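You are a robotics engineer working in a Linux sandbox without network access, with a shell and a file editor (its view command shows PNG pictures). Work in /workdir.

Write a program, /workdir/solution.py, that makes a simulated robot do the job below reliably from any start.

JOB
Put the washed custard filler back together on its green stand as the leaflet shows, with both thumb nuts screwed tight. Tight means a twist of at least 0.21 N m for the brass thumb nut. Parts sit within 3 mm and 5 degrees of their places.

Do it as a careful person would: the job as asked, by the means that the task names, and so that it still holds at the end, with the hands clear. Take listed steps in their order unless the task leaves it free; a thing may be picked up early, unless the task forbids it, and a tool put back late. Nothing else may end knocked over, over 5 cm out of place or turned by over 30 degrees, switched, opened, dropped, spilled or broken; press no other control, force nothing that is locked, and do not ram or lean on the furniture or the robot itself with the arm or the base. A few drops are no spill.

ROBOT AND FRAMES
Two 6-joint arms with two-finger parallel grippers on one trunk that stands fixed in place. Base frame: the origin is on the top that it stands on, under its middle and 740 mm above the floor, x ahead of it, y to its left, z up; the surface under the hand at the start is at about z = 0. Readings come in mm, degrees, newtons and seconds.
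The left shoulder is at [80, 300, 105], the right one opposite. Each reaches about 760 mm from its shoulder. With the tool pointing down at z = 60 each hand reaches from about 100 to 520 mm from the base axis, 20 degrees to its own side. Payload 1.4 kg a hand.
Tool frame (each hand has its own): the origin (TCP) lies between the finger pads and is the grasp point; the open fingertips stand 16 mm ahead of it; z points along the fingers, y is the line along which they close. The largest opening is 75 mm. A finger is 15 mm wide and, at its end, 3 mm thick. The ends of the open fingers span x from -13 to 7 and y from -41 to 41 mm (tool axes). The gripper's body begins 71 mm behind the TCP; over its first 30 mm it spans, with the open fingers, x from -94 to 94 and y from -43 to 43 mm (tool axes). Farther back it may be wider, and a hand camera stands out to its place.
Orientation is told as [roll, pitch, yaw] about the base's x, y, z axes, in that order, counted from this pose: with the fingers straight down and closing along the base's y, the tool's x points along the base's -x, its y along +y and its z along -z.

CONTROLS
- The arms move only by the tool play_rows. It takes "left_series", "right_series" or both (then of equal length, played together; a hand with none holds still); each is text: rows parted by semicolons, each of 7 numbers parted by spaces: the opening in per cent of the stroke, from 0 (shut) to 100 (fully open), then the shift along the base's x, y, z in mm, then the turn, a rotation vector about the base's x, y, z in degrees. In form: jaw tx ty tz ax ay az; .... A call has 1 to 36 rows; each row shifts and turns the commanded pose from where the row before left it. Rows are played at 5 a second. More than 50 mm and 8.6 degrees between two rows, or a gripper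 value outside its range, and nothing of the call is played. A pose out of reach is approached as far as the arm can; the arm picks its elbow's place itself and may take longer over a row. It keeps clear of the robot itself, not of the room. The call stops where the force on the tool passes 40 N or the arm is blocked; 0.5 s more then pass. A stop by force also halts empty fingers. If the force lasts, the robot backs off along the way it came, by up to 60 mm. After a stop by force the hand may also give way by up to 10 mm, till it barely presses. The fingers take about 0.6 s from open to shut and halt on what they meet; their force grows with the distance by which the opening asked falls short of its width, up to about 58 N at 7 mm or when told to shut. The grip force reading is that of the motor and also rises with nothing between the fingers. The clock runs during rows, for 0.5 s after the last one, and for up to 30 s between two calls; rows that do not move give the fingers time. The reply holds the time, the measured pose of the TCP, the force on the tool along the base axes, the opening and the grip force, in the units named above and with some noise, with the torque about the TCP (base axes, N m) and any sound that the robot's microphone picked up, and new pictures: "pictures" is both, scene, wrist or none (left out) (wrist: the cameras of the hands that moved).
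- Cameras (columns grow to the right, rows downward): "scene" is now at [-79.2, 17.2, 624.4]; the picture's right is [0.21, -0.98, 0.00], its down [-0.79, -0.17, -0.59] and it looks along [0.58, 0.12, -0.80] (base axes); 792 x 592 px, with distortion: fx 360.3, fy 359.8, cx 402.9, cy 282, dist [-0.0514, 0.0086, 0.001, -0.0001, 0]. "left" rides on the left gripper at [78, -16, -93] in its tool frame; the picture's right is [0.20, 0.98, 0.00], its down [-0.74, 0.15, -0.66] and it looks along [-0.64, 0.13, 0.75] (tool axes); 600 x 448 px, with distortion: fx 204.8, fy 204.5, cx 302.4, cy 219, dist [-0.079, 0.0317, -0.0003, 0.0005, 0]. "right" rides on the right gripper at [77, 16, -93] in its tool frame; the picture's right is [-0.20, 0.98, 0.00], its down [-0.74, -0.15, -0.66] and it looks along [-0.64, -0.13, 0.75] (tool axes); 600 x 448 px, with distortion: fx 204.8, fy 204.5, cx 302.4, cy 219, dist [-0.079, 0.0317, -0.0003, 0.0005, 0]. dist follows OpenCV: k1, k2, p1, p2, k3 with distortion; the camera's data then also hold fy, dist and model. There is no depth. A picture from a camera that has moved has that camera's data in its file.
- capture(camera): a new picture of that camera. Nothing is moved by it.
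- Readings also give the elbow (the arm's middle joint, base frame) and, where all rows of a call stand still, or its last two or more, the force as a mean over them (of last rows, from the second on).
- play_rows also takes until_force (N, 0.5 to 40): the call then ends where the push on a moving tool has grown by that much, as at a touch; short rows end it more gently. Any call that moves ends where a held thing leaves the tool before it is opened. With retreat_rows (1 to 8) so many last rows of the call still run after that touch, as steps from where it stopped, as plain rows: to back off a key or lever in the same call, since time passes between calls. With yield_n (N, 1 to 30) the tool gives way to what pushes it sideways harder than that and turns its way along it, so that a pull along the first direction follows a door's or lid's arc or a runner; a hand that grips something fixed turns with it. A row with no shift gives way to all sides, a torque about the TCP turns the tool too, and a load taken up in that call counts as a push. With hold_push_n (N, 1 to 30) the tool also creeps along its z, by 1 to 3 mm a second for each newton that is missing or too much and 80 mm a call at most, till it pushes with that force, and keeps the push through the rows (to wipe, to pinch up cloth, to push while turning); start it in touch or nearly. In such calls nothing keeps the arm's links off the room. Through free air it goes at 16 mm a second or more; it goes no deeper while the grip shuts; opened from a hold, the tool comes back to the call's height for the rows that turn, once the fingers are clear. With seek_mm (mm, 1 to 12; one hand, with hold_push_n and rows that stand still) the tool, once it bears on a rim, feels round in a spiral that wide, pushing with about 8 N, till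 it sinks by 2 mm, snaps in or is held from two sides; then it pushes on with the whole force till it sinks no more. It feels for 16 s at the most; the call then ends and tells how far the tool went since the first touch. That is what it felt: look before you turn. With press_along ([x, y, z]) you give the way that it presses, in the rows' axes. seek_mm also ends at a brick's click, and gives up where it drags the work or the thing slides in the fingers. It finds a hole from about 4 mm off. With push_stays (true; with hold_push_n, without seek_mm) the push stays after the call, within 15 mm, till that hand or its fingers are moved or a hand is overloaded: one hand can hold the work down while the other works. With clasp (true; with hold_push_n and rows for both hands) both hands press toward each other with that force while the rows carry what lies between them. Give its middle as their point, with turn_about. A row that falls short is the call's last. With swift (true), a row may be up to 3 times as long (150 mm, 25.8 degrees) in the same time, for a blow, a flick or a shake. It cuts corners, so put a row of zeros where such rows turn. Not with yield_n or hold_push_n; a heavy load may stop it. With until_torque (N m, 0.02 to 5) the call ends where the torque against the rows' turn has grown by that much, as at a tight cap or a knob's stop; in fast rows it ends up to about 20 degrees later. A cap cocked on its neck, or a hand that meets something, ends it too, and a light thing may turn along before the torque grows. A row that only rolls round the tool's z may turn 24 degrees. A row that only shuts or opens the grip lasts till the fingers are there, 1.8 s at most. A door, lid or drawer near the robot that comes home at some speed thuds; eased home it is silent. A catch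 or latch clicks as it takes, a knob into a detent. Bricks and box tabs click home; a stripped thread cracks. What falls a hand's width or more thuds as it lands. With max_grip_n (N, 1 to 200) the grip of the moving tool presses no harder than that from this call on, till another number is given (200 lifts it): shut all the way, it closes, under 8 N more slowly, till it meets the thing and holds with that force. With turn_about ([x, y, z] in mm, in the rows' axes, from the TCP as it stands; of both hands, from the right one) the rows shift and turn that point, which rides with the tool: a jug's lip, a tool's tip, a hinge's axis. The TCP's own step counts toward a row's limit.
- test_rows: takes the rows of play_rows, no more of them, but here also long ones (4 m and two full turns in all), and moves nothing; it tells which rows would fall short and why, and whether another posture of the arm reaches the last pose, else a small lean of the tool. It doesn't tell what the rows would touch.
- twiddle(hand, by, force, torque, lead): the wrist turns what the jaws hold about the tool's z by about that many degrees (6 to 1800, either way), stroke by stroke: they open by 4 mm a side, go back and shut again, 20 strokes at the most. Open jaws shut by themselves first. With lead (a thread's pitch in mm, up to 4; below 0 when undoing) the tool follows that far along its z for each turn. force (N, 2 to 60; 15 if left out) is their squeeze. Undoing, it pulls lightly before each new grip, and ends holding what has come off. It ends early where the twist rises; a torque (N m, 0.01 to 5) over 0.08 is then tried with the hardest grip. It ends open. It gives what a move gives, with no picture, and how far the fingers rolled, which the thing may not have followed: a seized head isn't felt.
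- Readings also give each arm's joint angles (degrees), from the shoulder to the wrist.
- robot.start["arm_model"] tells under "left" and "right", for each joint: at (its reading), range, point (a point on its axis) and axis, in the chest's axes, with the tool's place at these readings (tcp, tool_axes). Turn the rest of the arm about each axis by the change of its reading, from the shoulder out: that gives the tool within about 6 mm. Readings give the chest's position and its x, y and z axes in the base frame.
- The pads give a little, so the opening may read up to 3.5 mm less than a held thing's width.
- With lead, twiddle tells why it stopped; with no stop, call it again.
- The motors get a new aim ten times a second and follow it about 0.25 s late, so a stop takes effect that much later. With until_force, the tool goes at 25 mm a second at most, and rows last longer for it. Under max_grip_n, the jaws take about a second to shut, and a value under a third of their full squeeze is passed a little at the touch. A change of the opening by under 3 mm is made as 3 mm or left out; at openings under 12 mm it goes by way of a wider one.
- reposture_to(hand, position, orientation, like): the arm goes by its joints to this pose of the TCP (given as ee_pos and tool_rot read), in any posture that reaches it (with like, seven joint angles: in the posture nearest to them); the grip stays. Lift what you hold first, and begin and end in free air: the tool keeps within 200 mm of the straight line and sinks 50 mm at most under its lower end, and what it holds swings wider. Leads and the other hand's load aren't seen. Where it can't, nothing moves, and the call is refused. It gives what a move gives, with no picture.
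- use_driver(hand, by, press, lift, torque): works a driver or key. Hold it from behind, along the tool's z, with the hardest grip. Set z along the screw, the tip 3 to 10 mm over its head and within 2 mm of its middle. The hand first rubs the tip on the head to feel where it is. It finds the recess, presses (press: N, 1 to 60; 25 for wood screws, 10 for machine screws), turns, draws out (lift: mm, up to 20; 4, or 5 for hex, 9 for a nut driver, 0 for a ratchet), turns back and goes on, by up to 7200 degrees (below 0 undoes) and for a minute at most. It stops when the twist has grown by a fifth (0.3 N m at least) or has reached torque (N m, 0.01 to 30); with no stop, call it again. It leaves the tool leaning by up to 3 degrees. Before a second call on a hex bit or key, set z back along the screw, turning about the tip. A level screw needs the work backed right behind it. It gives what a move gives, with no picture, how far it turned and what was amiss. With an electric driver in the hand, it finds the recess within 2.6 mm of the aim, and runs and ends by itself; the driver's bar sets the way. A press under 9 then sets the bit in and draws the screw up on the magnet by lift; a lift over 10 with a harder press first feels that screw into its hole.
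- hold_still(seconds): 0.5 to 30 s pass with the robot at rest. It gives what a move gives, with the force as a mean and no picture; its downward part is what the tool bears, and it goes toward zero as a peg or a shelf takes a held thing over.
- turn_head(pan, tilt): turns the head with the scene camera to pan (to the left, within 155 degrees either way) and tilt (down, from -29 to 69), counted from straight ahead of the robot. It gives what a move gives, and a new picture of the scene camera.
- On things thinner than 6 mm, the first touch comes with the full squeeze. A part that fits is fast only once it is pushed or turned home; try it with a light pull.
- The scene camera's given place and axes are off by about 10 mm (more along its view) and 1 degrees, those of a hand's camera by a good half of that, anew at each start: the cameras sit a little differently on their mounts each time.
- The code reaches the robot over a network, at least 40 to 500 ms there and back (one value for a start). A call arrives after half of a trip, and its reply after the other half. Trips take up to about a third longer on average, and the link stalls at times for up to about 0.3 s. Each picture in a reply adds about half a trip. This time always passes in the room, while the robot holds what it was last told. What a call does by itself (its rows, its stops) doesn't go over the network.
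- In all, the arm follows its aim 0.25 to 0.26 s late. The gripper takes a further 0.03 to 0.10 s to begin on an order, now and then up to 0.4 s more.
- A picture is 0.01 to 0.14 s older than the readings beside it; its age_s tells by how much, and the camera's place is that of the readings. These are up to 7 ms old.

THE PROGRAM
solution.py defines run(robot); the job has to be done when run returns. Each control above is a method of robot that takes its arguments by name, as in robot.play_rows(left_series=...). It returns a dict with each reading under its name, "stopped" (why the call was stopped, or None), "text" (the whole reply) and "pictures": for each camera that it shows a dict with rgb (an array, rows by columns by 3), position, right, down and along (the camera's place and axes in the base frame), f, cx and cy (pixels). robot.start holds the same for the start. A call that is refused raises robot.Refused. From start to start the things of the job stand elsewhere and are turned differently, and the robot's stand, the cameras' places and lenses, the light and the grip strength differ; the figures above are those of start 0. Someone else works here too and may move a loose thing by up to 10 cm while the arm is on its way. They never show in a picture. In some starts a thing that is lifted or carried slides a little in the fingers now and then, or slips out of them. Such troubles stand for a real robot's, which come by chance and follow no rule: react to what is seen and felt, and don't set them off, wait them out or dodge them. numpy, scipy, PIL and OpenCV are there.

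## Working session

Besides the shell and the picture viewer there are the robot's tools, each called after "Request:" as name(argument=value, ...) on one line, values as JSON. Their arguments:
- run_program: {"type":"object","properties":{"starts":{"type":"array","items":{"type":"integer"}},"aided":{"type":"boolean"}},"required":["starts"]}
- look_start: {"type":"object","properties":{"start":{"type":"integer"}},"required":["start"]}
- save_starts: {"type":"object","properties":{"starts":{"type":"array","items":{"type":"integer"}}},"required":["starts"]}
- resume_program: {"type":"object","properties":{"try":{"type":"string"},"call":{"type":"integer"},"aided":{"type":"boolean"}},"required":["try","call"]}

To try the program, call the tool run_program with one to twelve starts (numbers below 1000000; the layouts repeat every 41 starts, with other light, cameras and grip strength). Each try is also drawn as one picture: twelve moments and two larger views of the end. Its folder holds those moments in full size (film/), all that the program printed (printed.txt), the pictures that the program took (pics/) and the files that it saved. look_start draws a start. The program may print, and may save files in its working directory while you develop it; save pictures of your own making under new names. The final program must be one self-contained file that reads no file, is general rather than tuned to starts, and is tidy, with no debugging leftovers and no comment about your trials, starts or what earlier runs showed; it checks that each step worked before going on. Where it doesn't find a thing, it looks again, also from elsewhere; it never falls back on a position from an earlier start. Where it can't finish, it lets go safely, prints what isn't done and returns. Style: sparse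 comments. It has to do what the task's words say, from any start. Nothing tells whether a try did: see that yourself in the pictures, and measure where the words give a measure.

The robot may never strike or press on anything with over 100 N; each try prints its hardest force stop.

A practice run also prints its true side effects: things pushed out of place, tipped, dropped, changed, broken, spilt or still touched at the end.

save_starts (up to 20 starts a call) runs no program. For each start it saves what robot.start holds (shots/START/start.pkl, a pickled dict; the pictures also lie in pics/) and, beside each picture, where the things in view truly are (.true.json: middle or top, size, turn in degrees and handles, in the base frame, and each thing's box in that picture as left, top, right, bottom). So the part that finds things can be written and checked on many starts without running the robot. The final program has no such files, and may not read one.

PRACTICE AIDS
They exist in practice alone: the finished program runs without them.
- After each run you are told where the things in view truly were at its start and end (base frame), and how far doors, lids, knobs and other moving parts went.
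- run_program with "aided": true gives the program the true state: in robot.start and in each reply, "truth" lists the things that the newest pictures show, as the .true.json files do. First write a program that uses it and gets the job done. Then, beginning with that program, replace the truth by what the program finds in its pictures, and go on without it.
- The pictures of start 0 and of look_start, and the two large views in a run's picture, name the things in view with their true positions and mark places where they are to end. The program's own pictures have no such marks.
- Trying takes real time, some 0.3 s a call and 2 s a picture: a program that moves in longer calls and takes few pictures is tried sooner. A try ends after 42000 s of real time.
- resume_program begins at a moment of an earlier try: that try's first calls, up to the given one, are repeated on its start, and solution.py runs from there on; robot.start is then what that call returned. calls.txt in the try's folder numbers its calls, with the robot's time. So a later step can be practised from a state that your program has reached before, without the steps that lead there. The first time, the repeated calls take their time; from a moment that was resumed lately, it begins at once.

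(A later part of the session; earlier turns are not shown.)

```bash
cd /workdir && cat src/p4*.py
```

```text
# ---------------------------------------------------------------- calibration

class Calibration:
    """Kalman filter over each arm's joint offsets, their drift, backlash, camera mount and base, over the
    scene camera's mount, and over the stand's pose."""

    SCENE, STAND = slice(60, 66), slice(66, 72)
    DRIFT = np.array([.04, .12, .12, .12, .06, .06])

    def __init__(self):
        arm = [1.2, 1.2, 1.2, 3, 3, 3, *self.DRIFT, .06, .03, .03, .03, .04, .04,
               5, 3.5, 5.5, .5, .5, .5, 8, 8, 5, .8, .8, .1]
        self.P = spread(*arm, *arm, 10, 10, 15, 1.2, 1.2, 1.2, 40, 40, .1, .03, .03, 8)
        self.x = np.zeros(72)
        for side in SIDES.values():
            self.x[self.block(side, 2)] = .2, .06, .06, .06, .1, .1
        self.origin = pose()

    @staticmethod
    def block(side, k):
        start = 15 * (1 - side) + 6 * k
        return slice(start, start + 6)

    def error(self, side, pull, x=None):
        fixed, drift, backlash = ((self.x if x is None else x)[self.block(side, k)] for k in range(3))
        return fixed + drift - backlash * pull

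    def mount(self, side, x=None):
        return nudge(MOUNTS[side], (self.x if x is None else x)[self.block(side, 3)])

    def base(self, side, x=None):
        foot = pose([60, 300 * side, 0])
        return nudge(foot, (self.x if x is None else x)[self.block(side, 4)]) @ inverse(foot)

    def stand(self, x=None):
        return nudge(self.origin, (self.x if x is None else x)[self.STAND])

    def moved(self, side, degrees):
        keep, block = np.exp(-degrees / 60), self.block(side, 1)
        self.x[block] *= keep
        self.P[block] *= keep
        self.P[:, block] *= keep
        self.P[block, block] += spread(*self.DRIFT) * (1 - keep ** 2)

    def loosen(self, shift, spin):
        self.P[self.STAND, self.STAND] += spread(shift, shift, 0, 0, 0, spin)

    def linearise(self, model, x):
        M = model(x)
        return M, np.transpose([offset(model(x + .01 * e), M) / .01 for e in np.eye(len(x))])

    def measure(self, view, shape, eye, thing, least=.45):
        """Fits the shape, whose pose is thing(x), in a view from eye(x), and learns from it."""
        view.pose = eye(self.x)

        def model(x):
            return view.pose @ inverse(eye(x)) @ thing(x)

        expected, H = self.linearise(model, self.x)
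        floor = spread(.1, .1, .1, .04, .04, .04)
        cov = H @ self.P @ H.T + floor
        wide = np.trace(cov[:3, :3]) > 3 ** 2
        for effort in (1, 3) if wide else (0, 1):
            M = search([view], shape, expected, cov * (1.5 if wide else 9), 900 * effort, 6) if effort else expected
            M, known = fit([view], shape, M, expected, 9 * cov, (4, 3, 2, 2) if effort else (3, 2, 2))
            edge, _, share = quality([view], shape, M)
            miss = offset(M, expected)
            if edge > least and share > .12 and miss @ np.linalg.solve(9 * cov, miss) < 12:
                break
        else:
            return False
        noise = np.linalg.inv(known + np.linalg.inv(9 * cov)) + floor
        x = self.x
        for _ in range(3 if wide else 1):
            predicted, H = self.linearise(model, x) if x is not self.x else (expected, H)
            gain = self.P @ H.T @ np.linalg.inv(H @ self.P @ H.T + noise)
            x = self.x + gain @ (offset(M, predicted) + H @ (x - self.x))
        self.x, self.P = x, self.P - gain @ H @ self.P
        self.P = (self.P + self.P.T) / 2
        view.pose = eye(self.x)
        return True


# ---------------------------------------------------------------- arms

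WEIGHTS = {'plate': 1.5, 'gasket': .5, 'bar': .6}


class Trouble(Exception):
    pass


class Arm:
    """Moves in joint space and feeds forward the sag and friction of each joint."""

    SLACK = np.array([.35, 1.05, 1.25, .9, .65, .85])
    STIFFNESS = np.array([1.4, 1.4, 1.4, .17, .17, .087])
    # Degrees without load, and per N m of the arm's own weight.
    SAG = np.array([[0, .06, 0, .13, 0, 0], [0, .04, 0, .59, .38, 0]])
    FRICTION = np.array([[.35, .42, .27, .58, .73, .74], [0, .09, .09, 0, .49, 0]])
    CENTRES = (0, 0, 130), (120, 0, 55), (0, 0, -30), (-44, 0, -110)

    def __init__(self, robot, name, calibration):
        self.robot, self.name, self.side, self.calibration = robot, name, SIDES[name], calibration
        self.jaw, self.held, self.grip, self.taken = 75., None, None, None
        self.trim, self.ways = np.zeros((3, 6)), np.zeros(6, int)
        self.read(robot.start)
        self.anchor()

    def anchor(self):
        self.aim, self.sent, self.unsure = self.q.copy(), forward(self.side, self.q), 1.5

    def read(self, reply):
        self.reply = reply
        R = Rotation.from_euler('xyz', reply[self.name + '_tool_rot'], degrees=True).as_matrix()
        self.q = joints(self.side, pose(reply[self.name + '_ee_pos'], R @ FLIP))
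        self.opening = reply[self.name + '_opening']
        self.force = np.array(reply[self.name + '_ft_force'])
        self.moment = np.array(reply[self.name + '_moment'])

    def pull(self):
        return (self.aim - self.q) / self.SLACK

    def angles(self):
        return self.q + self.calibration.error(self.side, self.pull())

    def tool(self):
        return self.reach(self.angles())

    def reach(self, q):
        return self.calibration.base(self.side) @ forward(self.side, q)

    def solve(self, M):
        return joints(self.side, inverse(self.calibration.base(self.side)) @ M)

    def limits(self):
        shift = self.calibration.error(self.side, 0)
        return Q_MIN + shift, Q_MAX + shift

    def room(self, q):
        low, high = self.limits()
        return np.nan_to_num(np.minimum(q - low, high - q).min(-1), nan=-90)

    def within(self, q):
        low, high = self.limits()
        return q.clip(low + 2, high - 2)

    def outward(self, X):
        d = (X - [60, 300 * self.side, 0]) * [1, 1, 0]
        return d / length(d)[..., None]

    def leaned(self, tools, angles, pivot, sideways):
        """Tool poses leaned outward about a point of the tool; if sideways, only along the line of the grip."""
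        R = tools[:, :3, :3]
        point = tools[:, :3, 3] + R @ pivot
        way = self.outward(point)
        if sideways:
            way = R[:, :, 1] * np.sign((R[:, :, 1] * way).sum(1))[:, None]
        tools = tools.copy()
        tools[:, :3, :3] = turn(np.cross(way, UP) * np.reshape(angles, (-1, 1))) @ R
        tools[:, :3, 3] = point - tools[:, :3, :3] @ pivot
        return tools

    def eased(self, M, most, pivot=PAD, sideways=False):
        """M, leaned as little as it takes to be in reach."""
        angles = np.arange(0, most + .1, .5)
        tools = self.leaned(np.tile(M, (len(angles), 1, 1)), angles, pivot, sideways)
        return tools[self.room(self.solve(tools)).clip(None, 2).argmax()]

    def span(self):
        return self.opening if self.held else self.jaw

    def hand(self, M, opening):
        return [(fingers(round(opening)), M), (palm(self.side), M), (camera(self.side), M)]

    def bodies(self, q=None, opening=None):
        *frames, M = self.calibration.base(self.side) @ links(self.side, self.angles() if q is None else q)
        return self.hand(M, self.opening if opening is None else opening) + list(zip(LINKS, frames))

    def play(self, aims=(), still=0, jaw=None, picture=False, **options):
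        """Sends joint aims as rows, whose shifts count in tenths of a millimetre; tells whether they all ran.
        A new opening of the jaws is reached first."""
        start, ran, stride = self.q, True, 2 if options.get('swift') else 1
        rows, self.jaw = ([], self.jaw) if jaw is None else ([self.aim] * 2, jaw)
        aims = np.clip([self.aim, *aims], Q_MIN, Q_MAX)
        for before, aim in zip(aims, aims[1:]):
            d = offset(forward(self.side, aim), forward(self.side, before)) / stride
            rows.extend(np.linspace(before, aim, int(max(length(d[:3]) / 44, length(d[3:]) / 7.8)) + 2)[1:])
        rows += [aims[-1]] * still
        while rows and ran:
            series, sent = [], self.sent
            for aim in rows[:36]:
                d = offset(forward(self.side, aim), sent)
                d = np.r_[d[:3].round(1), d[3:].round(2)]
                series.append(' '.join(f'{v:.2f}' for v in (self.jaw / .75, *d)))
                sent = nudge(sent, d)
            rows = rows[36:]
            self.read(self.robot.play_rows(**{self.name + '_series': ';'.join(series)}, **options,
                                           pictures='wrist' if picture and not rows else 'none'))
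            self.aim, self.sent = aim, sent
            ran = not self.reply['stopped'] and not any('out of reach' in key for key in self.reply)
        if not ran:
            self.anchor()
        self.calibration.moved(self.side, abs(self.q - start).max())
        return ran

    def lag(self, q):
        """Sag and friction of each joint in a posture."""
        heights = [sum(apply(M, X)[2] for M, X in zip(links(self.side, q + .01 * e), self.CENTRES)) for e in np.eye(7, 6)]
        torque = .981 * np.degrees(np.subtract(heights[:6], heights[6]))
        return self.SAG[0] + self.SAG[1] * torque, self.FRICTION[0] + self.FRICTION[1] * abs(torque)

    def aims(self, path, push=0.):
        """Aims that make the joints follow a path of true angles."""
        path = np.asarray(path)
        steps = np.diff(np.vstack([self.angles(), path]), axis=0)
        ways = np.sign(steps).astype(int) * (abs(steps) > .012)
        for k in range(1, len(ways)):
            ways[k] = np.where(ways[k], ways[k], ways[k - 1])
        sag, friction = np.swapaxes([self.lag(q) for q in path], 0, 1)
        lead = sag + friction * ways + self.trim[ways, range(6)]
        lead += [self.bend(*row) for row in zip(path, np.broadcast_to(push, len(path)))]
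        self.ways = ways[-1]
        return path - self.calibration.error(self.side, lead / self.SLACK) + lead

    def bend(self, q, push=0.):
        """How far the aims must lead to carry the load and push down with so many newtons."""
        point, lift = PAD, -push
        if self.held:
            point, lift = apply(self.grip, self.held.shape.centre), lift + WEIGHTS.get(self.held.kind, 0)
        if not lift:
            return np.zeros(6)
        heights = [apply(forward(self.side, q + .01 * e), point)[2] for e in np.eye(7, 6)]
        return np.degrees(np.subtract(heights[:6], heights[6])) * lift / 10 / self.STIFFNESS

    def follow(self, path, still=1, **options):
        """Follows a path through free air; tells whether the arm got to its end. What it misses by
        corrects the pose that the robot is believed to aim at."""
        if not self.play(self.aims(path), still, **options):
            return False
        miss = offset(forward(self.side, self.angles()), forward(self.side, np.clip(path[-1], *self.limits())))
        if length(miss[:3]) > 16 + 6 * self.unsure:
            return False
        gain = self.unsure / (self.unsure + .8)
        sent = nudge(self.sent, gain * miss)
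        if self.room(path[-1]) > 1.5 and np.isfinite(joints(self.side, sent)).all():
            self.sent, self.aim, self.unsure = sent, joints(self.side, sent), (1 - gain) * self.unsure + .003
        return True

    def straight(self, A, B, step):
        d = offset(B, A)
        n = int(max(length(d[:3]), 3 * length(d[3:])) / step) + 1
        path = self.solve(np.array([nudge(A, d * k) for k in np.linspace(0, 1, n + 1)[1:]]))
        if self.room(path).min() < -3:
            raise Trouble('a straight move is out of reach')
        return path

    def swing(self, stops):
        """A path through joint-space stops that starts and ends gently."""
        stops = np.array(stops)
        cost = [max(*abs(b - a) / 6, length(offset(forward(self.side, b), forward(self.side, a))[:3]) / 32, 1e-3)
                for a, b in zip(stops, stops[1:])]
        along = np.r_[0, np.cumsum(cost)]
        t = np.linspace(0, 1, int(1.3 * along[-1]) + 4)[1:]
        t = (.35 * t + .65 * t * t * (3 - 2 * t)) * along[-1]
        return np.transpose([np.interp(t, along, column) for column in stops.T])

    def run_up(self, M):
        """Joint angles from which every joint comes onto M the way that it goes on downwards."""
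        goal = self.solve(M)
        down = self.solve(shifted(M, -5 * UP)) - goal
        return goal - np.where(abs(down) > .05, np.sign(down), 1) * np.maximum(abs(down), .7), goal

    def approach(self, M):
        start, goal = self.run_up(M)
        if not self.room(goal) > -3:
            raise Trouble('a place is out of reach')
        back = np.linspace(self.angles(), start, int(abs(start - self.angles()).max() / 1.5) + 3)[1:]
        return [*back, *np.linspace(start, goal, 6)]

    def settle(self, M, tolerance, tries=3, picture=False):
        """Brings the pads to M, coming from above, and trims the aims till they land near enough."""
        for _ in range(tries):
            path = self.approach(M)
            if not self.follow(path, picture=picture):
                raise Trouble(f'the {self.name} hand has met something')
            self.trim[self.ways, range(6)] += .6 * (path[-1] - self.angles()).clip(-1, 1)
            miss = apply(self.tool(), PAD) - apply(M, PAD)
            if length(miss[:2]) < tolerance and abs(miss[2]) < 1 + tolerance:
                break

    def set_jaw(self, opening, force=200):
        self.play(still=1 if opening else 3, jaw=opening, max_grip_n=force)

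    def picture(self):
        if self.name not in self.reply.get('pictures', {}):
            self.play(still=1, picture=True)
        return self.reply['pictures'][self.name]

    def eye(self):
        """The camera's present pose as a function of the calibration."""
        q, pull, known = self.q, self.pull(), self.calibration
        side = self.side
        return lambda x: known.base(side, x) @ forward(side, q + known.error(side, pull, x)) @ known.mount(side, x)

    def relax(self):
        """Takes back the part of the aim that presses on something."""
        sag, friction = self.lag(self.q)
        rest = self.q + sag + self.bend(self.q)
        rest += np.clip(self.aim - rest, -friction / 2, friction / 2)
        self.play(np.linspace(self.aim, rest, int(abs(rest - self.aim).max() / 2) + 2)[1:])

    def shift(self, M, step=1.5, still=1, **options):
        """Moves straight to M where something may be touched on the way."""
        return self.play(self.aims(self.straight(self.tool(), M, step)), still, **options)
```

```bash
cd /workdir && cat src/p5*.py
```

```text
# ---------------------------------------------------------------- what is where

# Kind: how many, height of its foot, height and size of its coloured patch, least edge and colour match.
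KINDS = {
    'gasket': (1, 16, 20, (52, 272), .6, .5), 'plate': (1, 16, 22, (52, 272), .52, .4),
    'rack': (1, 0, 40, (111, 200), .5, .5), 'bar': (1, 3, 15, (28, 200), .5, .35),
    'valve': (3, 24, 55, (18, 18), .33, .3), 'piston': (3, 0, 25, (44, 44), .48, .45),
    'barrel': (3, 0, 31, (48, 48), .5, .5), 'nut': (2, 0, 12, (28, 28), .7, .4),
    'nozzle': (3, 0, 51, (32, 32), .52, .35),
}
STRIPS = ('gasket', 'plate', 'bar')
# How far each kind is tipped over in the ways that it can come to rest.
ATTITUDES = {'gasket': (0,), 'plate': (0,), 'rack': (0,), 'bar': (0, 90, 45, -45), 'valve': (84, 180),
             'piston': (0, 80, 112), 'barrel': (0, 90), 'nut': (0, 90, 180), 'nozzle': (0, 78, 180)}
LEVELS = (0, 8, 16, 46, 84, 152)
# What a match counts for when the part is not where and how such parts are put out to dry.
UNUSUAL = {'nozzle': 1, 'valve': .65, 'barrel': .85, 'piston': .9, 'nut': .95, 'bar': .95, 'gasket': .98, 'plate': .93, 'rack': .5}


def lying(kind, tilt):
    """The pose of a part that rests on z = 0, tipped so far, with its middle over the origin."""
    shape, R = SHAPES[kind], about(1, tilt)
    return pose([*-(R @ shape.centre)[:2], -(shape.corners @ R[2]).min()], R)


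def leeway(kind, M, sigma):
    """The covariance of a resting part's pose, given that of its place."""
    if kind in STRIPS or kind == 'rack':
        axes = np.kron(np.eye(2), about(2, heading(M[:3, 1]) - 90))
        roll, pitch = {'bar': (8, 2), 'rack': (.4, .4)}.get(kind, (1.5, 1))
        return axes @ spread(sigma, sigma, 3, pitch, roll, max(sigma / 3, 1.5)) @ axes.T
    if abs(M[2, 2]) > .9:
        return spread(sigma, sigma, 1, .4, .4, .1)
    return spread(sigma, sigma, 1, 3, 3, 3 + sigma)


class Part:
    def __init__(self, kind, M, match=0.):
        self.kind, self.shape, self.pose, self.match = kind, SHAPES[kind], M, match
        self.seat = self.arm = self.origin = None
        self.home = self.doubted = False
        self.seen_from, self.failed = np.inf, []

    def middle(self):
        return apply(self.pose, self.shape.centre)

    def on_table(self, view):
        """False if the part is at the table's height but the table is not seen around it."""
        around = ring(self.shape.radius + 12, 0)[:, :3] + self.middle() * [1, 1, 0]
        around = around[view.shows(around)]
        if self.middle()[2] > 50 or len(around) < 6:
            return True
        return sample(view.tint('pale', 1), view.project(around[None])).mean() > .5

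    def over(self, tool):
        """How far the part stands above the finger ends."""
        return apply(self.pose, self.shape.corners)[:, 2].max() - apply(tool, [0, 0, 16])[2]


class Obstacles:
    """Bodies (shape, pose) or (shape, pose, extra room to be left)."""

    def __init__(self, bodies):
        self.shapes = [body[0] for body in bodies]
        self.local = np.array([inverse(body[1]) for body in bodies])
        self.room = np.array([sum(body[2:]) for body in bodies])
        self.low, self.high = (np.array([getattr(s, end) for s in self.shapes]) for end in ('low', 'high'))

    def gap(self, bodies, enough=30., floor=True):
        """The least distance of the bodies from these obstacles and from the table."""
        least = enough
        for shape, M in bodies:
            if floor:
                least = min(least, apply(M, shape.corners)[:, 2].min())
            c = (self.local @ M @ np.r_[shape.centre, 1])[:, :3]
            for k in np.flatnonzero(length(c - c.clip(self.low, self.high)) - shape.radius < max(least, 0) + self.room):
                X, reach = apply(self.local[k] @ M, shape.surface()), max(least, 0) + self.room[k]
                X = X[((X > self.low[k] - reach) & (X < self.high[k] + reach)).all(1)]
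                if len(X):
                    least = min(least, self.shapes[k].gap(X).min() - self.room[k])
        return least


class World:
    def __init__(self, robot):
        self.robot, self.calibration = robot, Calibration()
        self.arms = [Arm(robot, name, self.calibration) for name in SIDES]
        self.parts, self.fixtures, self.ghosts = [], {}, []
        self.has_stand, self.reference, self.bound = False, STAND, 470.

    def bodies(self, skip=(), stand=True):
        """Everything known but the arms' moving links."""
        M = self.calibration.stand()
        for part in self.parts:
            if part.arm:
                part.pose = part.arm.tool() @ part.arm.grip
            elif part.seat is not None:
                part.pose = M @ part.seat
        return [*((PEDESTAL, self.calibration.base(side) @ pose([60, 300 * side, 0])) for side in SIDES.values()), *self.fixtures.values(),
                *[(STAND, M)] * (stand and self.has_stand), *((p.shape, p.pose) for p in self.parts if p not in skip)]

    def obstacles(self, arm, skip=(), other_at=None):
        """What an arm has to keep off, with the room that the robot's own guard asks for."""
        other = self.arms[arm is self.arms[0]].bodies(other_at)
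        things = [(shape, M, 20 * (shape is PEDESTAL)) for shape, M in self.bodies([arm.held, *skip])]
        return [*things, *((*body, 35) for body in other), (MAST, pose(), 14), (WALL, pose([300, self.bound, 0]))]

    def keep_bound(self):
        """The arms stay within a hand's width of where things are known to stand."""
        self.bound = max([self.bound] + [part.middle()[1] + part.shape.radius / 2 + 52 for part in self.parts])

    def scene_view(self, picture):
        given = pose(picture['position'], Rotation.from_matrix(
            np.transpose([picture[axis] for axis in ('right', 'down', 'along')])).as_matrix())
        view = View(picture, given)
        view.eye = lambda x: given @ nudge(pose(), x[Calibration.SCENE])
        view.own, view.blurred = [body for arm in self.arms for body in arm.bodies()], True
        return view

    def wrist_view(self, arm):
        view = View(arm.picture(), pose())
        view.eye, view.blurred = arm.eye(), False
        view.pose = view.eye(self.calibration.x)
        view.mounted = [shape for shape, _ in arm.hand(pose(), arm.opening)[:2]]
        view.side, view.own = arm.side, self.arms[arm is self.arms[0]].bodies()
        return view

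    def prepare(self, view, skip=(), stand=True):
        view.pose = view.eye(self.calibration.x)
        view.bodies = view.own + self.bodies([*skip, *(part for part in self.parts if part.doubted)], stand)
        if not view.blurred:
            tool = view.pose @ inverse(self.calibration.mount(view.side))
            view.bodies += [(shape, tool) for shape in view.mounted]
        return view

    def gauge_gripper(self, arm):
        known = self.calibration
        return known.measure(View(arm.picture(), pose()), gripper_edges(arm.side, arm.opening),
                             lambda x: known.mount(arm.side, x), lambda x: pose())

    def gauge(self, view):
        """Learns from the stand, if it is in sight; where it is not as expected, it may have been shifted."""
        known, plates = self.calibration, [part for part in self.parts if part.kind == 'plate' and part.home]
        self.reference = PLATED_STAND if plates else STAND
        share = visible_edges(self.prepare(view, plates, stand=False), self.reference, known.stand())[2]
        for shift, needed, least in (0, .18, .4), (5, .35, .6), (35, .45, .65):
            if share > needed:
                before = known.P.copy()
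                known.loosen(shift, shift / 3)
                if known.measure(view, self.reference, view.eye, known.stand, least):
                    return True
                known.P = before
        return False

    def find_stand(self, view):
        self.prepare(view, stand=False)
        for x, y, yaw in patches(view, 'green', 8, (70, 280), 3):
            M = locate([view], STAND, pose([x, y, 0], about(2, yaw)), spread(15, 20, 6, .5, .5, 4), count=800)
            if min(quality([view], STAND, M)[:2]) > .45:
                known = self.calibration
                known.origin, known.x[known.STAND] = pose([*M[:2, 3], 0], about(2, heading(M[:3, 0]))), 0
                known.loosen(30, 6)
                self.has_stand = True
                return self.gauge(view)
        return False

    def find_leaflet(self, view):
        shape, found = LEAFLET, []
        self.fixtures.pop('leaflet', None)
        self.prepare(view)
        for x, y in product(range(450, 700, 50), range(-300, 400, 60)):
            M = search([view], shape, pose([x, y, 0]), spread(20, 25, 1, .3, .3, 2), 150, 3)
            edge, _, share = quality([view], shape, M)
            found.append((edge * min(share, .7), len(found), M))
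        score, _, M = max(found)
        if score > .25:
            self.fixtures['leaflet'] = shape, locate([view], shape, M, spread(5, 5, 1, .3, .3, 1))
        return score > .25

    def find_rails(self, views):
        plate = next(part for part in self.parts if part.kind == 'plate')
        for view in views:
            self.prepare(view)
        starts = [pose([*plate.pose[:2, 3], 0], plate.pose[:3, :3] @ about(2, yaw)) for yaw in (0, 180)]
        found = [locate(views, RAILS, M, spread(15, 15, .5, .2, .2, 2)) for M in starts]
        M = max(found, key=lambda M: sum(quality(views, RAILS, M)[:2]))
        if quality(views, RAILS, M)[0] > .4:
            self.fixtures['rails'] = RAILS, M

    def count(self, kind):
        return sum(part.kind == kind and not part.doubted for part in self.parts)

    def missing(self):
        return [kind for kind, (count, *_) in KINDS.items() if self.count(kind) < count]

    def match(self, view, kind, M, expected=False):
        """How well a part of this kind at M fits the picture; below 1 it is not there."""
        edge, colour, share = quality([view], SHAPES[kind], M)
        edge, colour = edge / KINDS[kind][4], colour / KINDS[kind][5]
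        if kind == 'nozzle':
            return (edge + .25 * (min(colour, 1.2) - .5)) * min(1, share / .55)
        return max(min(edge, (edge + colour) / 2, 1.3 * colour), .8 * edge * expected) * min(1, share / .45)

    def guesses(self, view, kind, X, yaw):
        """Poses in which a part could rest on the ray through X, in groups; the usual one comes first."""
        shape, eye = SHAPES[kind], view.pose[:3, 3]
        yield [pose([*X[:2], KINDS[kind][1]], about(2, yaw))]
        flats = Obstacles([body for body in self.bodies([p for p in self.parts if p.doubted]) if body[0].planes])
        for tilt, level in product(ATTITUDES[kind], LEVELS):
            rest = lying(kind, tilt)
            spot = eye + (X - eye) * (level + apply(rest, shape.painted.centre)[2] - eye[2]) / (X[2] - eye[2])
            under, over = (flats.gap([(DOT, pose([*spot[:2], level + z]))], 1, False) for z in (-2, 6))
            if (not level or under < 0 < over) and (tilt or abs(level - KINDS[kind][1]) > 4):
                yaws = range(0, 360, 45) if tilt % 180 and kind not in STRIPS else [yaw]
                yield [pose([*spot[:2], level], about(2, way)) @ rest for way in yaws]

    def explain(self, view, kind, X, yaw):
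        """The part that best fits a patch of its colour at X."""
        shape, best, size = SHAPES[kind], Part(kind, pose()), KINDS[kind][3][1]
        for unusual, group in enumerate(self.guesses(view, kind, X, yaw)):
            rough = [search([view], shape, M, leeway(kind, M, 8 + size / 30), 60 + size, 2) for M in group]
            for M in sorted(rough, key=lambda M: merit(view, shape, M))[-2:]:
                if kind in STRIPS:
                    M = slid(view, shape, fit([view], shape, M, M, leeway(kind, M, 4))[0])
                part = Part(kind, locate([view], shape, M, leeway(kind, M, 4), count=100, rounds=2))
                part.match = self.match(view, kind, part.pose) * (UNUSUAL[kind] * part.on_table(view) if unusual else 1)
                best = max(best, part, key=lambda option: option.match)
            if best.match > 1.3 and kind not in STRIPS:
                break
        return best

    def candidates(self, view, kind):
        shape, (height, size) = SHAPES[kind], KINDS[kind][2:4]
        for x, y, yaw in patches(view, shape.colour, height, size, 3 if size[1] > 60 else 8):
            yield self.explain(view, kind, np.array([x, y, height]), yaw)

    def discover(self, view, kind):
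        for part in sorted(self.candidates(self.prepare(view), kind), key=lambda part: -part.match):
            skip = [p for p in self.parts if p.doubted or (p.kind, kind) == ('rack', 'valve')]
            known, middle = Obstacles([(MAST, pose(), 15), *self.bodies(skip)]), part.middle()
            alone = known.gap([(part.shape, part.pose)], 0, False) > -10 and known.gap([(DOT, pose(middle))], 1, False) > 0
            ghosts = sum(k == kind and length(X - middle) < 25 for k, X in self.ghosts)
            if part.match > 1 + .15 * ghosts and self.count(kind) < KINDS[kind][0] and alone:
                self.adopt(part)

    def adopt(self, part):
        doubted = [p for p in self.parts if p.kind == part.kind and p.doubted]
        if doubted:
            old = min(doubted, key=lambda p: length(p.middle() - part.middle()))
            part.failed = old.failed
            self.parts.remove(old)
        self.parts.append(part)
        self.keep_bound()

    def doubt(self, part):
        """Marks a part as missing; its last place stays an obstacle till it is found."""
        self.ghosts.append((part.kind, part.middle()))
        if part.pose[2, 3] > 40:
            part.pose = pose([*part.pose[:2, 3], 0], part.pose[:3, :3])
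        part.doubted, part.seat, part.home = True, None, False

    def scan(self, view):
        for kind in self.missing():
            self.discover(view, kind)
            if kind == 'plate' and self.count('plate') and 'rails' not in self.fixtures:
                self.find_rails([view])

    def refine(self, view, part, sigma):
        """Looks for a loose part near where it was seen; tells whether it is there."""
        self.prepare(view, [p for p in self.parts if p is part or (p.kind, part.kind) == ('valve', 'rack')])
        M = locate([view], part.shape, part.pose, leeway(part.kind, part.pose, sigma), count=40 * sigma + 100)
        if sigma > 7 and (part.kind in STRIPS or lean(M) > 30):
            other = self.explain(view, part.kind, part.middle(), heading(part.pose[:3, 1]) - 90).pose
            if merit(view, part.shape, other) > merit(view, part.shape, M) + .05:
                M = other
        match = self.match(view, part.kind, M, True)
        if match > .9:
            part.pose, part.match = M, match
        return match > .9

    def review(self, view, reach=330):
        """Improves the loose parts that a hand's picture shows well."""
        for part in self.parts:
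            distance = length(part.middle() - view.pose[:3, 3])
            if part.seat is None and part.arm is None and not part.doubted and distance < min(reach, part.seen_from + 30):
                if visible_edges(self.prepare(view, [part]), part.shape, part.pose)[2] > .6:
                    if self.refine(view, part, 6):
                        part.seen_from = distance

    def weigh(self, view, arm):
        """Measures how the held part sits in the fingers; tells whether it was seen there."""
        part, tool = arm.held, view.pose @ inverse(self.calibration.mount(arm.side))
        self.prepare(view, [part])
        expected = tool @ arm.taken
        lever = np.eye(6)
        lever[:3, 3:] = np.radians(np.cross(np.eye(3), expected[:3, 3] - apply(tool, PAD)).T)
        lever = lever @ np.kron(np.eye(2), tool[:3, :3])
        snug, slid = (lever @ spread(*s) @ lever.T for s in ((1.2, .4, 1, 1, 2.5, 1), (5, .6, 5, 1.5, 10, 1.5)))
        M = fit([view], part.shape, tool @ arm.grip, expected, snug, (3, 2, 2))[0]
        N = locate([view], part.shape, tool @ arm.grip, slid, count=600, rounds=5)
        near, far = (quality([view], part.shape, option)[0] for option in (M, N))
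        if far > near + .06:
            M, near = N, far
            arm.taken = inverse(tool) @ N
        if near > .3:
            arm.grip = inverse(tool) @ M
        return near > .3

    def seated(self, view, part, seat, proud):
        """Where the part is in the stand's frame, if it is seen on its seat or up to so far above it."""
        self.prepare(view, [part])
        stand, shape, found = self.calibration.stand(), part.shape, [(0, 0, None)]
        cov = spread(.5, .5, 2, .7, .7, .3)
        for height in np.arange(0, proud + 1, 4.):
            start = stand @ shifted(seat, height * UP)
            for M in fit([view], shape, start, start, cov)[0], locate([view], shape, start, 2 * cov, count=150, rounds=3):
                edge, colour, _ = quality([view], shape, M)
                M = inverse(stand) @ M
                like = edge > .55 if shape.colour in ('white', 'steel') else edge > .4 and colour > .2
                if like and M[2, 3] > seat[2, 3] - 3:
                    found.append((edge + .6 * colour - abs(M[2, 3] - seat[2, 3]).clip(0, 3) / 100, len(found), M))
        return max(found)[2]
```

```bash
cd /workdir && cat src/p6*.py
```

```text
# ---------------------------------------------------------------- planning

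PARK = np.array([0., -42., 90., 42., 90., 0.])
# Width in the fingers, how low they reach on it, their squeeze, how far off its guides still catch it, and
# the height of its foot where it meets them, where it is let go and where it sits.
Fit = namedtuple('Fit', 'width reach squeeze catch entry release seat')
FITS = {
    'gasket': Fit(52, -3, 30, 1.2, STUD_TOP, 85, SHELF), 'nozzle': Fit(32, 37.5, 25, 4, 84, 73, 48),
    'valve': Fit(18, 24.5, 25, 3.5, 99, 88, 77.3), 'barrel': Fit(43, 38, 22, 3, 99, 84, 84),
    'plate': Fit(52, -4, 200, 1.2, STUD_TOP, BARREL_TOP, BARREL_TOP), 'nut': Fit(28, 3.5, 30, 2, STUD_TOP, 159.5, 159.5),
    'piston': Fit(16, 46, 40, 2.3, 152, 118.6, 118.6), 'bar': Fit(28, 2.5, 50, 2.3, 205.6, 188.1, 188.1),
}
PITCH, THREAD_END = 1.25, 140
TILTS = (10, 17, 24, 31, 38, 45, 53)
LEAN = 8


def parked(arm):
    return abs(arm.angles() - PARK).max() < 8


def facing(yaw, tilt, roll=0):
    return about(2, yaw) @ about(1, -tilt) @ about(0, roll) @ FLIP


def tip_depth(R):
    """How far the finger ends reach below the pads' middle."""
    return -min((R @ ([x, 0, z] - PAD))[2] for z, xs, _ in FINGER[:3] for x in xs)


def holding(kind, yaw, tilt, along=0):
    """The tool's pose in a part's own frame."""
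    R = facing(yaw, tilt)
    return pose([0, along, FITS[kind].reach + min(tip_depth(R), 11.5)] - R @ PAD, R)


def width(kind, grip):
    """The width between the pads of a part whose pose in the tool's frame is grip."""
    return 18 if kind == 'bar' and abs(grip[1, 2]) > .7 else FITS[kind].width


class Planner:
    def __init__(self, world, arm, skip=(), other_at=None):
        self.world, self.arm = world, arm
        bodies = world.obstacles(arm, skip, other_at)
        self.obstacles, self.for_upper = Obstacles(bodies), Obstacles([b for b in bodies if b[0] is not PEDESTAL])
        self.for_load = Obstacles([body[:2] for body in bodies])

    def gap(self, q, opening, enough=25., fingers_up=0., load=True):
        arm = self.arm
        tips, *rest, upper, fore, wrist = arm.bodies(q, opening)
        hand = [(tips[0], shifted(tips[1], fingers_up * UP)), *rest, wrist]
        least = self.for_upper.gap([upper], self.obstacles.gap([*hand, fore], enough), False)
        if load and arm.held:
            hand.append((arm.held.shape, tips[1] @ arm.grip))
            least = self.for_load.gap(hand[-1:], least)
        return Obstacles([(*upper, 14)]).gap(hand, least, False)

    def passable(self, stops, margin, ends):
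        arm = self.arm
        path = np.vstack([np.linspace(a, b, int(abs(b - a).max() / 2.5) + 2)[1:] for a, b in zip(stops, stops[1:])])
        tools = np.array([forward(arm.side, q) for q in (stops[0], *path)])
        if length(wrist_point(arm.side, tools)[:, :2]).min() < 25:
            return False
        along = np.cumsum(length(np.diff(tools[:, :3, 3], axis=0)))
        need = np.minimum(margin, np.minimum(ends[0] + .2 * along, ends[1] + .2 * (along[-1] - along)) - 2)
        return all(self.gap(path[k], arm.span(), need[k] + 1) >= need[k] for k in RNG.permutation(len(path)))

    def route(self, goal, margin=25.):
        arm = self.arm
        start = arm.angles()
        ends = [self.gap(q, arm.span(), margin) for q in (start, goal)]
        options = [[start, goal]]
        for k in range(240):
            raised = np.zeros((2, 6))
            raised[:, 1:4] = RNG.uniform([-45, -35, -20], [5, 30, 15], (2, 3)) * (k + 12) / 150
            raised[:, 4:] = RNG.normal(0, k / 12, (2, 2))
            between = np.array([RNG.uniform(0, .15), RNG.uniform(.85, 1)] if k % 3 else [RNG.uniform(.1, .9)])
            vias = start + np.outer(between, goal - start) + raised[:len(between)]
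            options.append([start, *arm.within(vias), goal])
        options.sort(key=lambda stops: length(np.diff(stops, axis=0) * [1, 1, 1, .6, .5, .3]).sum())
        for allowed in (margin, margin / 2, 6):
            for stops in options:
                if self.passable(stops, allowed, ends):
                    return stops
        raise Trouble(f'no free way for the {arm.name} arm')

    def vantage(self, points, earlier=(), margin=35., distances=(150, 360)):
        """A posture from which the hand's camera sees most of the points, unlike the earlier ones."""
        arm, world = self.arm, self.world
        middle, mount = points.mean(0), world.calibration.mount(arm.side)
        outward, tools = heading(arm.outward(middle)), []
        for yaw, tilt, roll, x, y, far in RNG.uniform((-100, -35, -45, -.6, -.8, distances[0]),
                                                      (100, 50, 45, .6, -.2, distances[1]), (3000, 6)):
            R, ray = facing(outward + yaw, tilt, roll), np.array([x, y, 1])
            tools.append(pose(middle - R @ apply(mount, far * ray / length(ray)), R))
        tools = np.array(tools)
        qs = arm.solve(tools)
        usable = (arm.room(qs) > 4) & (tools[:, 2, 3] > 125)
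        view, ranked = View(world.robot.start['pictures'][arm.name], pose()), []
        around = [body for body in world.bodies(stand=False) if body[0].high[2] > 100]
        for M, q in zip(tools[usable][:200], qs[usable]):
            view.pose, view.bodies = M @ mount, arm.hand(M, arm.opening)[:2] + around
            novelty = min([length((q - other) * [1.5, 1.5, 1.5, 1.5, 1, .6]) for other in earlier] + [90])
            score = view.shows(points).mean() + novelty / 200 - length(view.pose[:3, 3] - middle) / 800
            ranked.append((score, tuple(q)))
        for _, q in sorted(ranked, reverse=True):
            if self.gap(np.array(q), arm.opening, margin + 1) > margin:
                return np.array(q)
        raise Trouble(f'the {arm.name} hand has nowhere to look from')

    def strain(self, tools, rise, kind=None):
        """How awkward each tool pose is, with room to rise from it; inf where out of reach."""
        arm, raised = self.arm, tools + pose(rise * UP) - pose()
        q = arm.solve(tools)
        low, high = arm.room(q), arm.room(arm.solve(raised))
        leaning = arm.room(arm.solve(arm.leaned(raised, LEAN, PAD, kind in STRIPS)))
        cost = (14 - np.minimum(low, high)).clip(0, 30) + abs(q[:, 4] - 90) / 5 + abs(q[:, 5]) / 20
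        return np.where((low > 2) & (np.maximum(high, leaning) > 2), cost + 12 * (high < 2), np.inf)

    def crowding(self, M, opening, rise, kind=None):
        """How tight it is round the hand on its way up from M; inf where it would touch."""
        least = 16.
        for z in np.linspace(0, rise, int(rise / 25) + 2):
            q = self.arm.solve(self.arm.eased(shifted(M, z * UP), LEAN, PAD, kind in STRIPS))
            least = self.gap(q, opening, least, 7., False)
            if not least >= 4:
                return np.inf
        return 120 * (1 / least - 1 / 16)

    def best(self, tools, opening, rise, kind=None, extra=0.):
        """Cost and index of the best of these tool poses."""
        costs, found = self.strain(tools, rise, kind) + extra, (np.inf, None)
        for k in np.argsort(costs):
            if costs[k] >= found[0] - 2:
                break
            cost = costs[k] + self.crowding(tools[k], opening, rise, kind)
            if cost < found[0]:
                found = cost, k
        return found

    def setting(self, kind, grip, places, rise):
        """Cost and index of the best of these poses for a part that is held so."""
        return self.best(places @ inverse(grip), width(kind, grip) + 12, rise, kind)


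@lru_cache(maxsize=None)
def strip_holds(kind):
    shape, holds = SHAPES[kind], []
    offsets = {'gasket': (12, 30, 48, 66), 'plate': (12, 28, 44), 'bar': (15, 30, 44, 58)}[kind]
    for tilt, along, yaw, roll in product((-38, -35, -31, -24, -17, 0, 28, 35, *TILTS),
                                          (0, *offsets, *np.negative(offsets)), (-90, 90), (0, -90, 90)):
        M = pose(shape.centre, about(1, roll)) @ pose(-shape.centre) @ holding(kind, yaw, tilt, along)
        hand = [(palm(1), M), (camera(1), M), (camera(-1), M)]
        if (kind == 'bar' or not roll) and Obstacles([(shape, pose())]).gap(hand, 7, False) > 6:
            holds.append((abs(tilt) + abs(along) / (2 if kind == 'plate' else 5), M))
    return holds


def grasps(part):
    """Families of tool poses on a part, each with a cost; one family holds it the same way."""
    kind, M = part.kind, part.pose
    if kind in STRIPS:
        families = [(cost, [hold]) for cost, hold in strip_holds(kind)]
    elif abs(M[2, 2]) > .9:
        families = [(abs(tilt) + 15 * (tilt < 10), [holding(kind, yaw, tilt + 180 * (M[2, 2] < 0))
                                                    for yaw in range(0, 360, 15)])
                    for tilt in (-38, -31, -22, -12, 0, *TILTS)]
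    else:
        families = [(abs(tilt), [holding(kind, heading(M[2, :2]) + yaw, tilt) for yaw in (0, -15, 15, 180, 165, 195)])
                    for tilt in range(-130, 131, 10)]
    for cost, holds in families:
        tools = M @ np.array(holds)
        sunk = np.array([1.2 + tip_depth(T[:3, :3]) - apply(T, PAD)[2] for T in tools]).clip(0)
        tools[:, 2, 3] += sunk
        usable = (sunk < 10) & (tools[:, 2, 2] < -.5)
        for failed in part.failed:
            usable &= abs(tools - failed)[:, :3, :3].max((1, 2)) > .2
        if usable.any():
            yield cost, tools[usable]


def settings(kind, seat):
    """The poses in which a part sits equally well."""
    return np.array([seat @ pose(R=about(2, yaw)) for yaw in range(0, 360, 180 if kind in STRIPS else 15)])


def plan_move(world, part, places, rise, arms=None):
    """Cost, arm and grasp of the best way to bring the part to one of the places."""
    kind, found = part.kind, (np.inf, None, None)
    for arm in arms or world.arms:
        planner, options = Planner(world, arm, [part], PARK), []
        for cost, tools in grasps(part):
            bound = cost + planner.strain(tools, 40, kind).min()
            if bound < found[0]:
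                ends = places @ inverse(part.pose) @ tools[0]
                options.append((bound + planner.strain(ends, rise, kind).min(), cost, tools))
        for bound, cost, tools in sorted(options, key=lambda option: option[0]):
            if bound >= found[0] - 2:
                break
            pick, k = planner.best(tools, width(kind, inverse(tools[0]) @ part.pose) + 18, 40, kind)
            if k is not None:
                cost += pick + planner.setting(kind, inverse(tools[k]) @ part.pose, places, rise)[0]
                if cost < found[0]:
                    found = cost, arm, tools[k]
    return found


def rests(world, part):
    """Free places to put a part down, the handiest first; each is a set of like poses."""
    kind, shape = part.kind, part.shape
    things = Obstacles([(MAST, pose()), *(body for body in world.bodies([part]) if body[0] is not RAILS)])
    if kind in STRIPS and 'rails' in world.fixtures:
        for yaw, y, x in product((0, -20, 20), (0, -20, 20), (-90, -50, 0, 50)):
            M = world.fixtures['rails'][1] @ pose([x, y, RAILS.high[2]], about(2, yaw))
            if things.gap([(shape, M)], 21, False) > 20:
                yield settings(kind, M)
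    things, spots = Obstacles([(MAST, pose()), *world.bodies([part])]), []
    for x, y in product(range(150, 520, 25), range(-300, int(world.bound) - 80, 25)):
        room = things.gap([(DOT, pose([x, y, 10]))], 90, False)
        if room > 50:
            spots.append((length([x - 280, y]) / 6 - room, x, y))
    taken = []
    for _, x, y in sorted(spots):
        if len(taken) < 8 and all(length([x - a, y - b]) > 70 for a, b in taken):
            taken.append((x, y))
    for tilt, (x, y) in product(ATTITUDES[kind][:1 if kind in STRIPS else 2], taken):
        for yaw in range(0, 360, 30) if tilt or kind in STRIPS else [0]:
            M = pose([x, y, 0], about(2, yaw)) @ lying(kind, tilt)
            if (tilt or kind != 'valve') and things.gap([(shape, M)], 21, False) > 20:
                yield settings(kind, M)


def onward(world, part, stops, places, rise):
    """Whether the part could be brought to one of the places if it were put down at these stops."""
    state = part.pose, part.arm, part.failed
    part.pose, part.arm, part.failed = stops[0], None, []
    cost = plan_move(world, part, places, rise)[0]
    part.pose, part.arm, part.failed = state
    return cost < np.inf


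def plan_strokes(world, arm, nut, seat):
    """Sweep, tilt and starting yaw of the widest clockwise stroke that the arm can give a nut on this seat.
    Sweeps are whole facets of the knurl, so that a new grip does not turn the nut."""
    planner, found = Planner(world, arm, [nut], PARK), (0, 0, 0)
    for tilt in TILTS[:6]:
        tools = np.array([seat @ holding('nut', yaw, tilt) for yaw in range(0, -360, -5)])
        low, high = arm.solve(tools), arm.solve(tools + pose(8 * UP) - pose())
        ok = np.minimum(arm.room(low), arm.room(high)) > 4
        ok[ok] = [planner.gap(q, FITS['nut'].width + 14, 8, 7., False) > 7 for q in low[ok]]
        run = best = 0
        for k, free in enumerate(np.tile(ok, 2)):
            run = (run + 5) * free
            if run > best:
                best, middle = run, run / 2 - 2.5 - 5 * k
        sweep = min((best - 5) // 30 * 30, 120)
        if sweep > found[0]:
            found = sweep, tilt, middle + sweep / 2
    return found
```

```bash
cd /workdir && sed -n 1,330p src/p7*.py
```

```text
# ---------------------------------------------------------------- moving and looking

class Lost(Trouble):
    pass


class Worker:
    """Takes the arms through free air, one at a time, and finds things."""

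    def __init__(self, robot):
        self.robot, self.world = robot, World(robot)
        self.arms, self.calibration = self.world.arms, self.world.calibration

    def holds(self, arm):
        return arm.held is not None and abs(arm.opening + 1.5 - width(arm.held.kind, arm.grip)) < 6

    def check_hold(self, arm):
        if arm.held and not self.holds(arm):
            raise Lost(f'the {arm.held.kind} is not in the fingers')

    def move(self, arm, path, **options):
        ran = arm.follow(path, **options)
        self.check_hold(arm)
        if not ran:
            raise Trouble(f'the {arm.name} arm was stopped: {arm.reply["stopped"] or "it fell short"}')

    def travel(self, arm, goal, margin=25., **options):
        if not arm.room(goal) > -3:
            raise Trouble('a place is out of reach')
        arm.trim[:] = 0
        if abs(goal - arm.angles()).max() > .3:
            self.move(arm, arm.swing(Planner(self.world, arm).route(goal, margin)), **options)

    def slide(self, arm, M, step=8., **options):
        self.move(arm, arm.straight(arm.tool(), M, step), **options)

    def hover(self, arm, M, tolerance):
        self.travel(arm, arm.run_up(arm.eased(shifted(M, 6 * UP), 2 * LEAN))[0], 15)
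        arm.settle(arm.eased(M, 2 * LEAN), tolerance, tries=2, picture=True)

    def rise(self, arm, height, kind=None, **options):
        for up in np.linspace(height, 5, 5):
            M = arm.eased(shifted(arm.tool(), up * UP), LEAN + up / 6, PAD, kind in STRIPS)
            if arm.room(arm.solve(M)) > -1:
                arm.shift(M, 6, **options)
                break
        self.check_hold(arm)

    def park(self, arm):
        if not parked(arm):
            self.travel(arm, PARK)

    def take_turn(self, arm):
        self.park(self.arms[arm is self.arms[0]])

    def overview(self, pan=8, tilt=53):
        reply = self.robot.turn_head(pan=pan, tilt=tilt)
        for arm in self.arms:
            arm.read(reply)
        return self.world.scene_view(reply['pictures']['scene'])

    def look(self, arm):
        view = self.world.wrist_view(arm)
        view.gauged = self.world.gauge(view)
        return view

    def peek(self, arm, points, earlier, margin=25., **options):
        """Looks at the points from a new side."""
        self.take_turn(arm)
        earlier.append(Planner(self.world, arm).vantage(points, earlier, margin + 5, **options))
        self.travel(arm, earlier[-1], margin, picture=True)
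        return self.look(arm)

    def outlooks(self, near):
        """Views of the table from more and more places, those near a point first."""
        for arm in self.arms:
            if not parked(arm):
                yield self.look(arm)
                self.park(arm)
        for pan, tilt in (8, 53), (40, 58), (-25, 58):
            yield self.overview(pan, tilt)
        regions = [(130, 500), (130, 100), (130, -450), *product((300, 500), (520, 300, 80, -140, -360))]
        for x, y in sorted(regions, key=lambda region: length(region - near[:2])):
            try:
                yield self.peek(self.arms[y < 0], box((x - 90, x, x + 90), (y - 100, y, y + 100), [15]), [], 35,
                                distances=(220, 400))
            except Trouble as trouble:
                print(trouble)

    def seek(self, enough):
        """Looks for missing parts till enough of them are known."""
        world = self.world
        if not enough():
            near = [part.middle() for part in world.parts if part.doubted] or [np.array([200, 500])]
            for view in self.outlooks(near[-1]):
                world.scan(view)
                if enough():
                    break
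        return enough()

    def survey(self):
        """Finds the stand, gauges both arms on it, and then finds the parts."""
        world = self.world
        for arm in self.arms:
            world.gauge_gripper(arm)
        world.find_stand(world.scene_view(self.robot.start['pictures']['scene']))
        for arm in self.arms:
            self.move(arm, arm.swing([arm.angles(), arm.angles() - [0, 30, 0, 0, 0, 0], PARK]))
        for pan in 8, 30, -15:
            view = self.overview(pan)
            if world.has_stand and world.gauge(view) or world.find_stand(view):
                break
        else:
            raise Trouble('the stand is not to be seen')
        world.find_leaflet(view)
        world.scan(view)
        points = apply(self.calibration.stand(), [*box((-55, 55), (-140, 0, 140), [8]), *box([0], STUDS, (SHELF, STUD_TOP))])
        views = []
        for arm in self.arms:
            tried, good = [], 0
            while good < 5 and len(tried) < 9:
                try:
                    views.append(self.peek(arm, points, tried, 45 if good < 2 else 25))
                    good += views[-1].gauged
                except Trouble as trouble:
                    print(trouble)
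                    tried.append(arm.angles())
            self.park(arm)
        world.parts, world.fixtures = [], {}
        view = self.overview()
        world.gauge(view)
        world.find_leaflet(view)
        world.scan(view)
        for view in views:
            world.review(view)
            world.scan(view)
        self.seek(lambda: not world.missing())


# ---------------------------------------------------------------- the job

STEPS = {'gasket': (0,), 'nozzle': STATIONS, 'valve': STATIONS, 'barrel': STATIONS, 'plate': (0,), 'nut': STUDS,
         'piston': STATIONS, 'bar': (0,)}
GUIDES = {'gasket': STUDS, 'plate': STUDS, 'bar': STATIONS}
PUSH_FITS = ('nozzle', 'piston', 'bar')
GIVE = .19
TWIST = .5


class Screwer:
    """Turns a nut that sits on its stud, stroke by stroke."""

    OPEN = FITS['nut'].width + 14

    def __init__(self, job, nut):
        self.job, self.nut = job, nut
        seat = job.calibration.stand() @ pose([0, nut.seat[1, 3], CLAMPED])
        plans = [(arm, *plan_strokes(job.world, arm, nut, seat)) for arm in job.arms]
        self.arm, self.sweep, self.tilt, self.yaw = max(plans, key=lambda p: p[1] and p[1] + 35 * (not parked(p[0])))
        if not self.sweep:
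            raise Trouble('a nut cannot be turned')
        arm = self.arm
        job.take_turn(arm)
        arm.jaw = self.OPEN
        job.hover(arm, self.at(0, 20), 1.2)
        job.look(arm)
        arm.shift(self.at(0), 3)

    def at(self, angle, higher=0.):
        _, y, z = self.nut.seat[:3, 3]
        place = pose([0, y, max(z - PITCH * angle / 360, CLAMPED) + higher])
        return self.job.calibration.stand() @ place @ holding('nut', self.yaw - angle, self.tilt)

    def arc(self, start, end, step=7):
        t = np.linspace(0, 1, int(abs(end - start) / step) + 2)[1:]
        angles = start + (end - start) * (t + t * t * (3 - 2 * t)) / 2
        return self.arm.solve(np.array([self.at(angle) for angle in angles]))

    def angle(self):
        return max(-offset(self.arm.tool(), self.at(0))[5], 0)

    def grip(self, force):
        """Opens, turns back and takes the nut anew."""
        arm = self.arm
        if not arm.jaw:
            self.job.move(arm, self.arc(self.angle(), 0, 12), still=2, jaw=self.OPEN, swift=True)
        arm.play(still=1, jaw=0, max_grip_n=force)
        if abs(arm.opening + 1.5 - FITS['nut'].width) > 5:
            self.leave()
            raise Trouble('the nut is not between the fingers')

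    def count(self):
        angle = self.angle()
        self.nut.seat = shifted(self.nut.seat, -PITCH * angle / 360 * UP)
        return angle

    def run_down(self, lowest):
        """Turns lightly till the nut is so low or bears; tells whether it bears."""
        arm, bears = self.arm, False
        while not bears and self.nut.seat[2, 3] > lowest + .08:
            self.grip(25)
            end = min(self.sweep, (self.nut.seat[2, 3] - lowest) / PITCH * 360)
            if self.nut.seat[2, 3] > CLAMPED + .8:
                arm.play(arm.aims(self.arc(0, end, 12), 1), 1, swift=True)
            else:
                arm.play(arm.aims(self.arc(0, end, 6), 1), 1, until_torque=.15)
            bears = 'torque' in str(arm.reply['stopped']) or arm.moment[2] > .22 or self.angle() < end / 4
            if bears:
                arm.relax()
            self.count()
        return bears

    def tighten(self):
        """Turns with the full grip till the twist is reached; returns how far that took."""
        arm, turned = self.arm, 0.
        while turned < 720:
            self.grip(200)
            aim, twist, most = 0., 0., 0.
            while aim < self.sweep and twist < TWIST and twist > most - .15:
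                aim += 2 if twist > .2 else 5
                arm.play(arm.aims(self.arc(aim - 1, aim), 1), 1)
                twist = arm.moment[2]
                most = max(most, twist)
            arm.relax()
            turned += max(self.count(), 1)
            if most > .8 * TWIST:
                return turned
            turned += 30
        raise Trouble('a nut does not come tight')

    def leave(self):
        """Lets go and makes sure that the nut stands as low as its turns say."""
        job, nut = self.job, self.nut
        self.arm.set_jaw(self.OPEN)
        job.calibration.loosen(.4, .15)
        job.rise(self.arm, 26, picture=True)
        seat, counted = pose([0, nut.seat[1, 3], CLAMPED]), nut.seat[2, 3] - CLAMPED
        proud = job.on_seat(self.arm, nut, seat)
        if proud is None:
            job.world.doubt(nut)
            raise Trouble('the nut is not on its stud')
        if proud > max(counted, 0) + 2.5:
            nut.seat = shifted(seat, min(proud, FITS['nut'].seat - CLAMPED) * UP)
            raise Trouble('the nut has not gone down as far as it was turned')


class Job(Worker):
    def __init__(self, robot):
        super().__init__(robot)
        self.clamped = False

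    def free(self, kind):
        taken = [part.seat[1, 3] for part in self.world.parts if part.kind == kind and part.home]
        return [y for y in STEPS[kind] if y not in taken]

    def loose(self, kind):
        return [part for part in self.world.parts if part.kind == kind and part.seat is None and not part.doubted]

    def goal(self, kind, y):
        """The poses in which a part can be let go at a station, and how far it comes down onto them."""
        fit = FITS[kind]
        return self.calibration.stand() @ settings(kind, pose([0, y, fit.release])), fit.entry - fit.release + 12

    def above(self, arm, M, height):
        """Joint angles that put the tool over M at a height, leaning outward as far as that takes."""
        planner = Planner(self.world, arm)
        for more, higher in product(range(0, 50, 5), (0, 25, 60, -25)):
            q = arm.solve(arm.leaned(shifted(M, (height + higher - M[2, 3]) * UP)[None], more, PAD, False)[0])
            if arm.room(q) > 0 and planner.gap(q, arm.jaw) > 8:
                return q
        raise Trouble('no room over the place')

    def sight(self, arm, part, sigma):
        view = self.look(arm)
        if not (self.world.refine(view, part, sigma) or self.world.refine(view, part, 14)):
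            self.world.doubt(part)
            raise Trouble(f'the {part.kind} is not where it was')
        return view

    def pick(self, part, places, rise):
        """Takes a loose part so that it can be brought to one of the places; returns the arm."""
        world, kind = self.world, part.kind
        _, arm, grasp = plan_move(world, part, places, rise)
        self.take_turn(arm)
        arm.jaw = FITS[kind].width + 18
        part.failed.append(grasp)
        self.travel(arm, self.above(arm, grasp, max(125, grasp[2, 3] + part.over(grasp) + 45)), picture=True)
        part.failed.pop()
        view = self.sight(arm, part, 8)
        world.review(view)
        world.scan(view)
        grasp = plan_move(world, part, places, rise, [arm])[2]
        if grasp is None:
            raise Trouble(f'the {kind} cannot be taken as planned')
        part.failed.append(grasp)
        hold = inverse(part.pose) @ grasp
        arm.jaw = width(kind, inverse(hold)) + 18
        self.hover(arm, shifted(grasp, (part.over(grasp) + 15) * UP), 1.8)
        self.sight(arm, part, 2)
        if length(offset(part.pose @ hold, grasp)) > 12:
            part.failed.pop()
            raise Trouble(f'the {kind} has shifted')
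        grasp = part.pose @ hold
        self.slide(arm, shifted(grasp, 6 * UP), 5, still=0)
        arm.settle(grasp, 1.1)
        arm.set_jaw(0, FITS[kind].squeeze)
        arm.held, arm.grip, part.arm = part, inverse(arm.tool()) @ part.pose, arm
        arm.grip[1, 3] -= apply(arm.grip @ hold, PAD)[1]
        arm.taken, part.origin = arm.grip, part.pose
        self.check_hold(arm)
        foot = part.origin[2, 3]
        self.rise(arm, 40 if foot < 60 else max(FITS[kind].entry + 12 - foot, 25), kind)
        part.failed = []
        return arm

    def release(self, arm):
        part = arm.held
        part.pose = arm.tool() @ arm.grip
        arm.relax()
        arm.set_jaw(width(part.kind, arm.grip) + 12)
        part.arm = arm.held = None
        self.calibration.loosen(.4, .15)
        self.rise(arm, max(part.over(arm.tool()), 0) + 22, part.kind, picture=True)

    def put_down(self, arm, choices):
        """Sets the held part down at the first of these places that its grip allows."""
        part, planner = arm.held, Planner(self.world, arm)
        for stops in choices:
```

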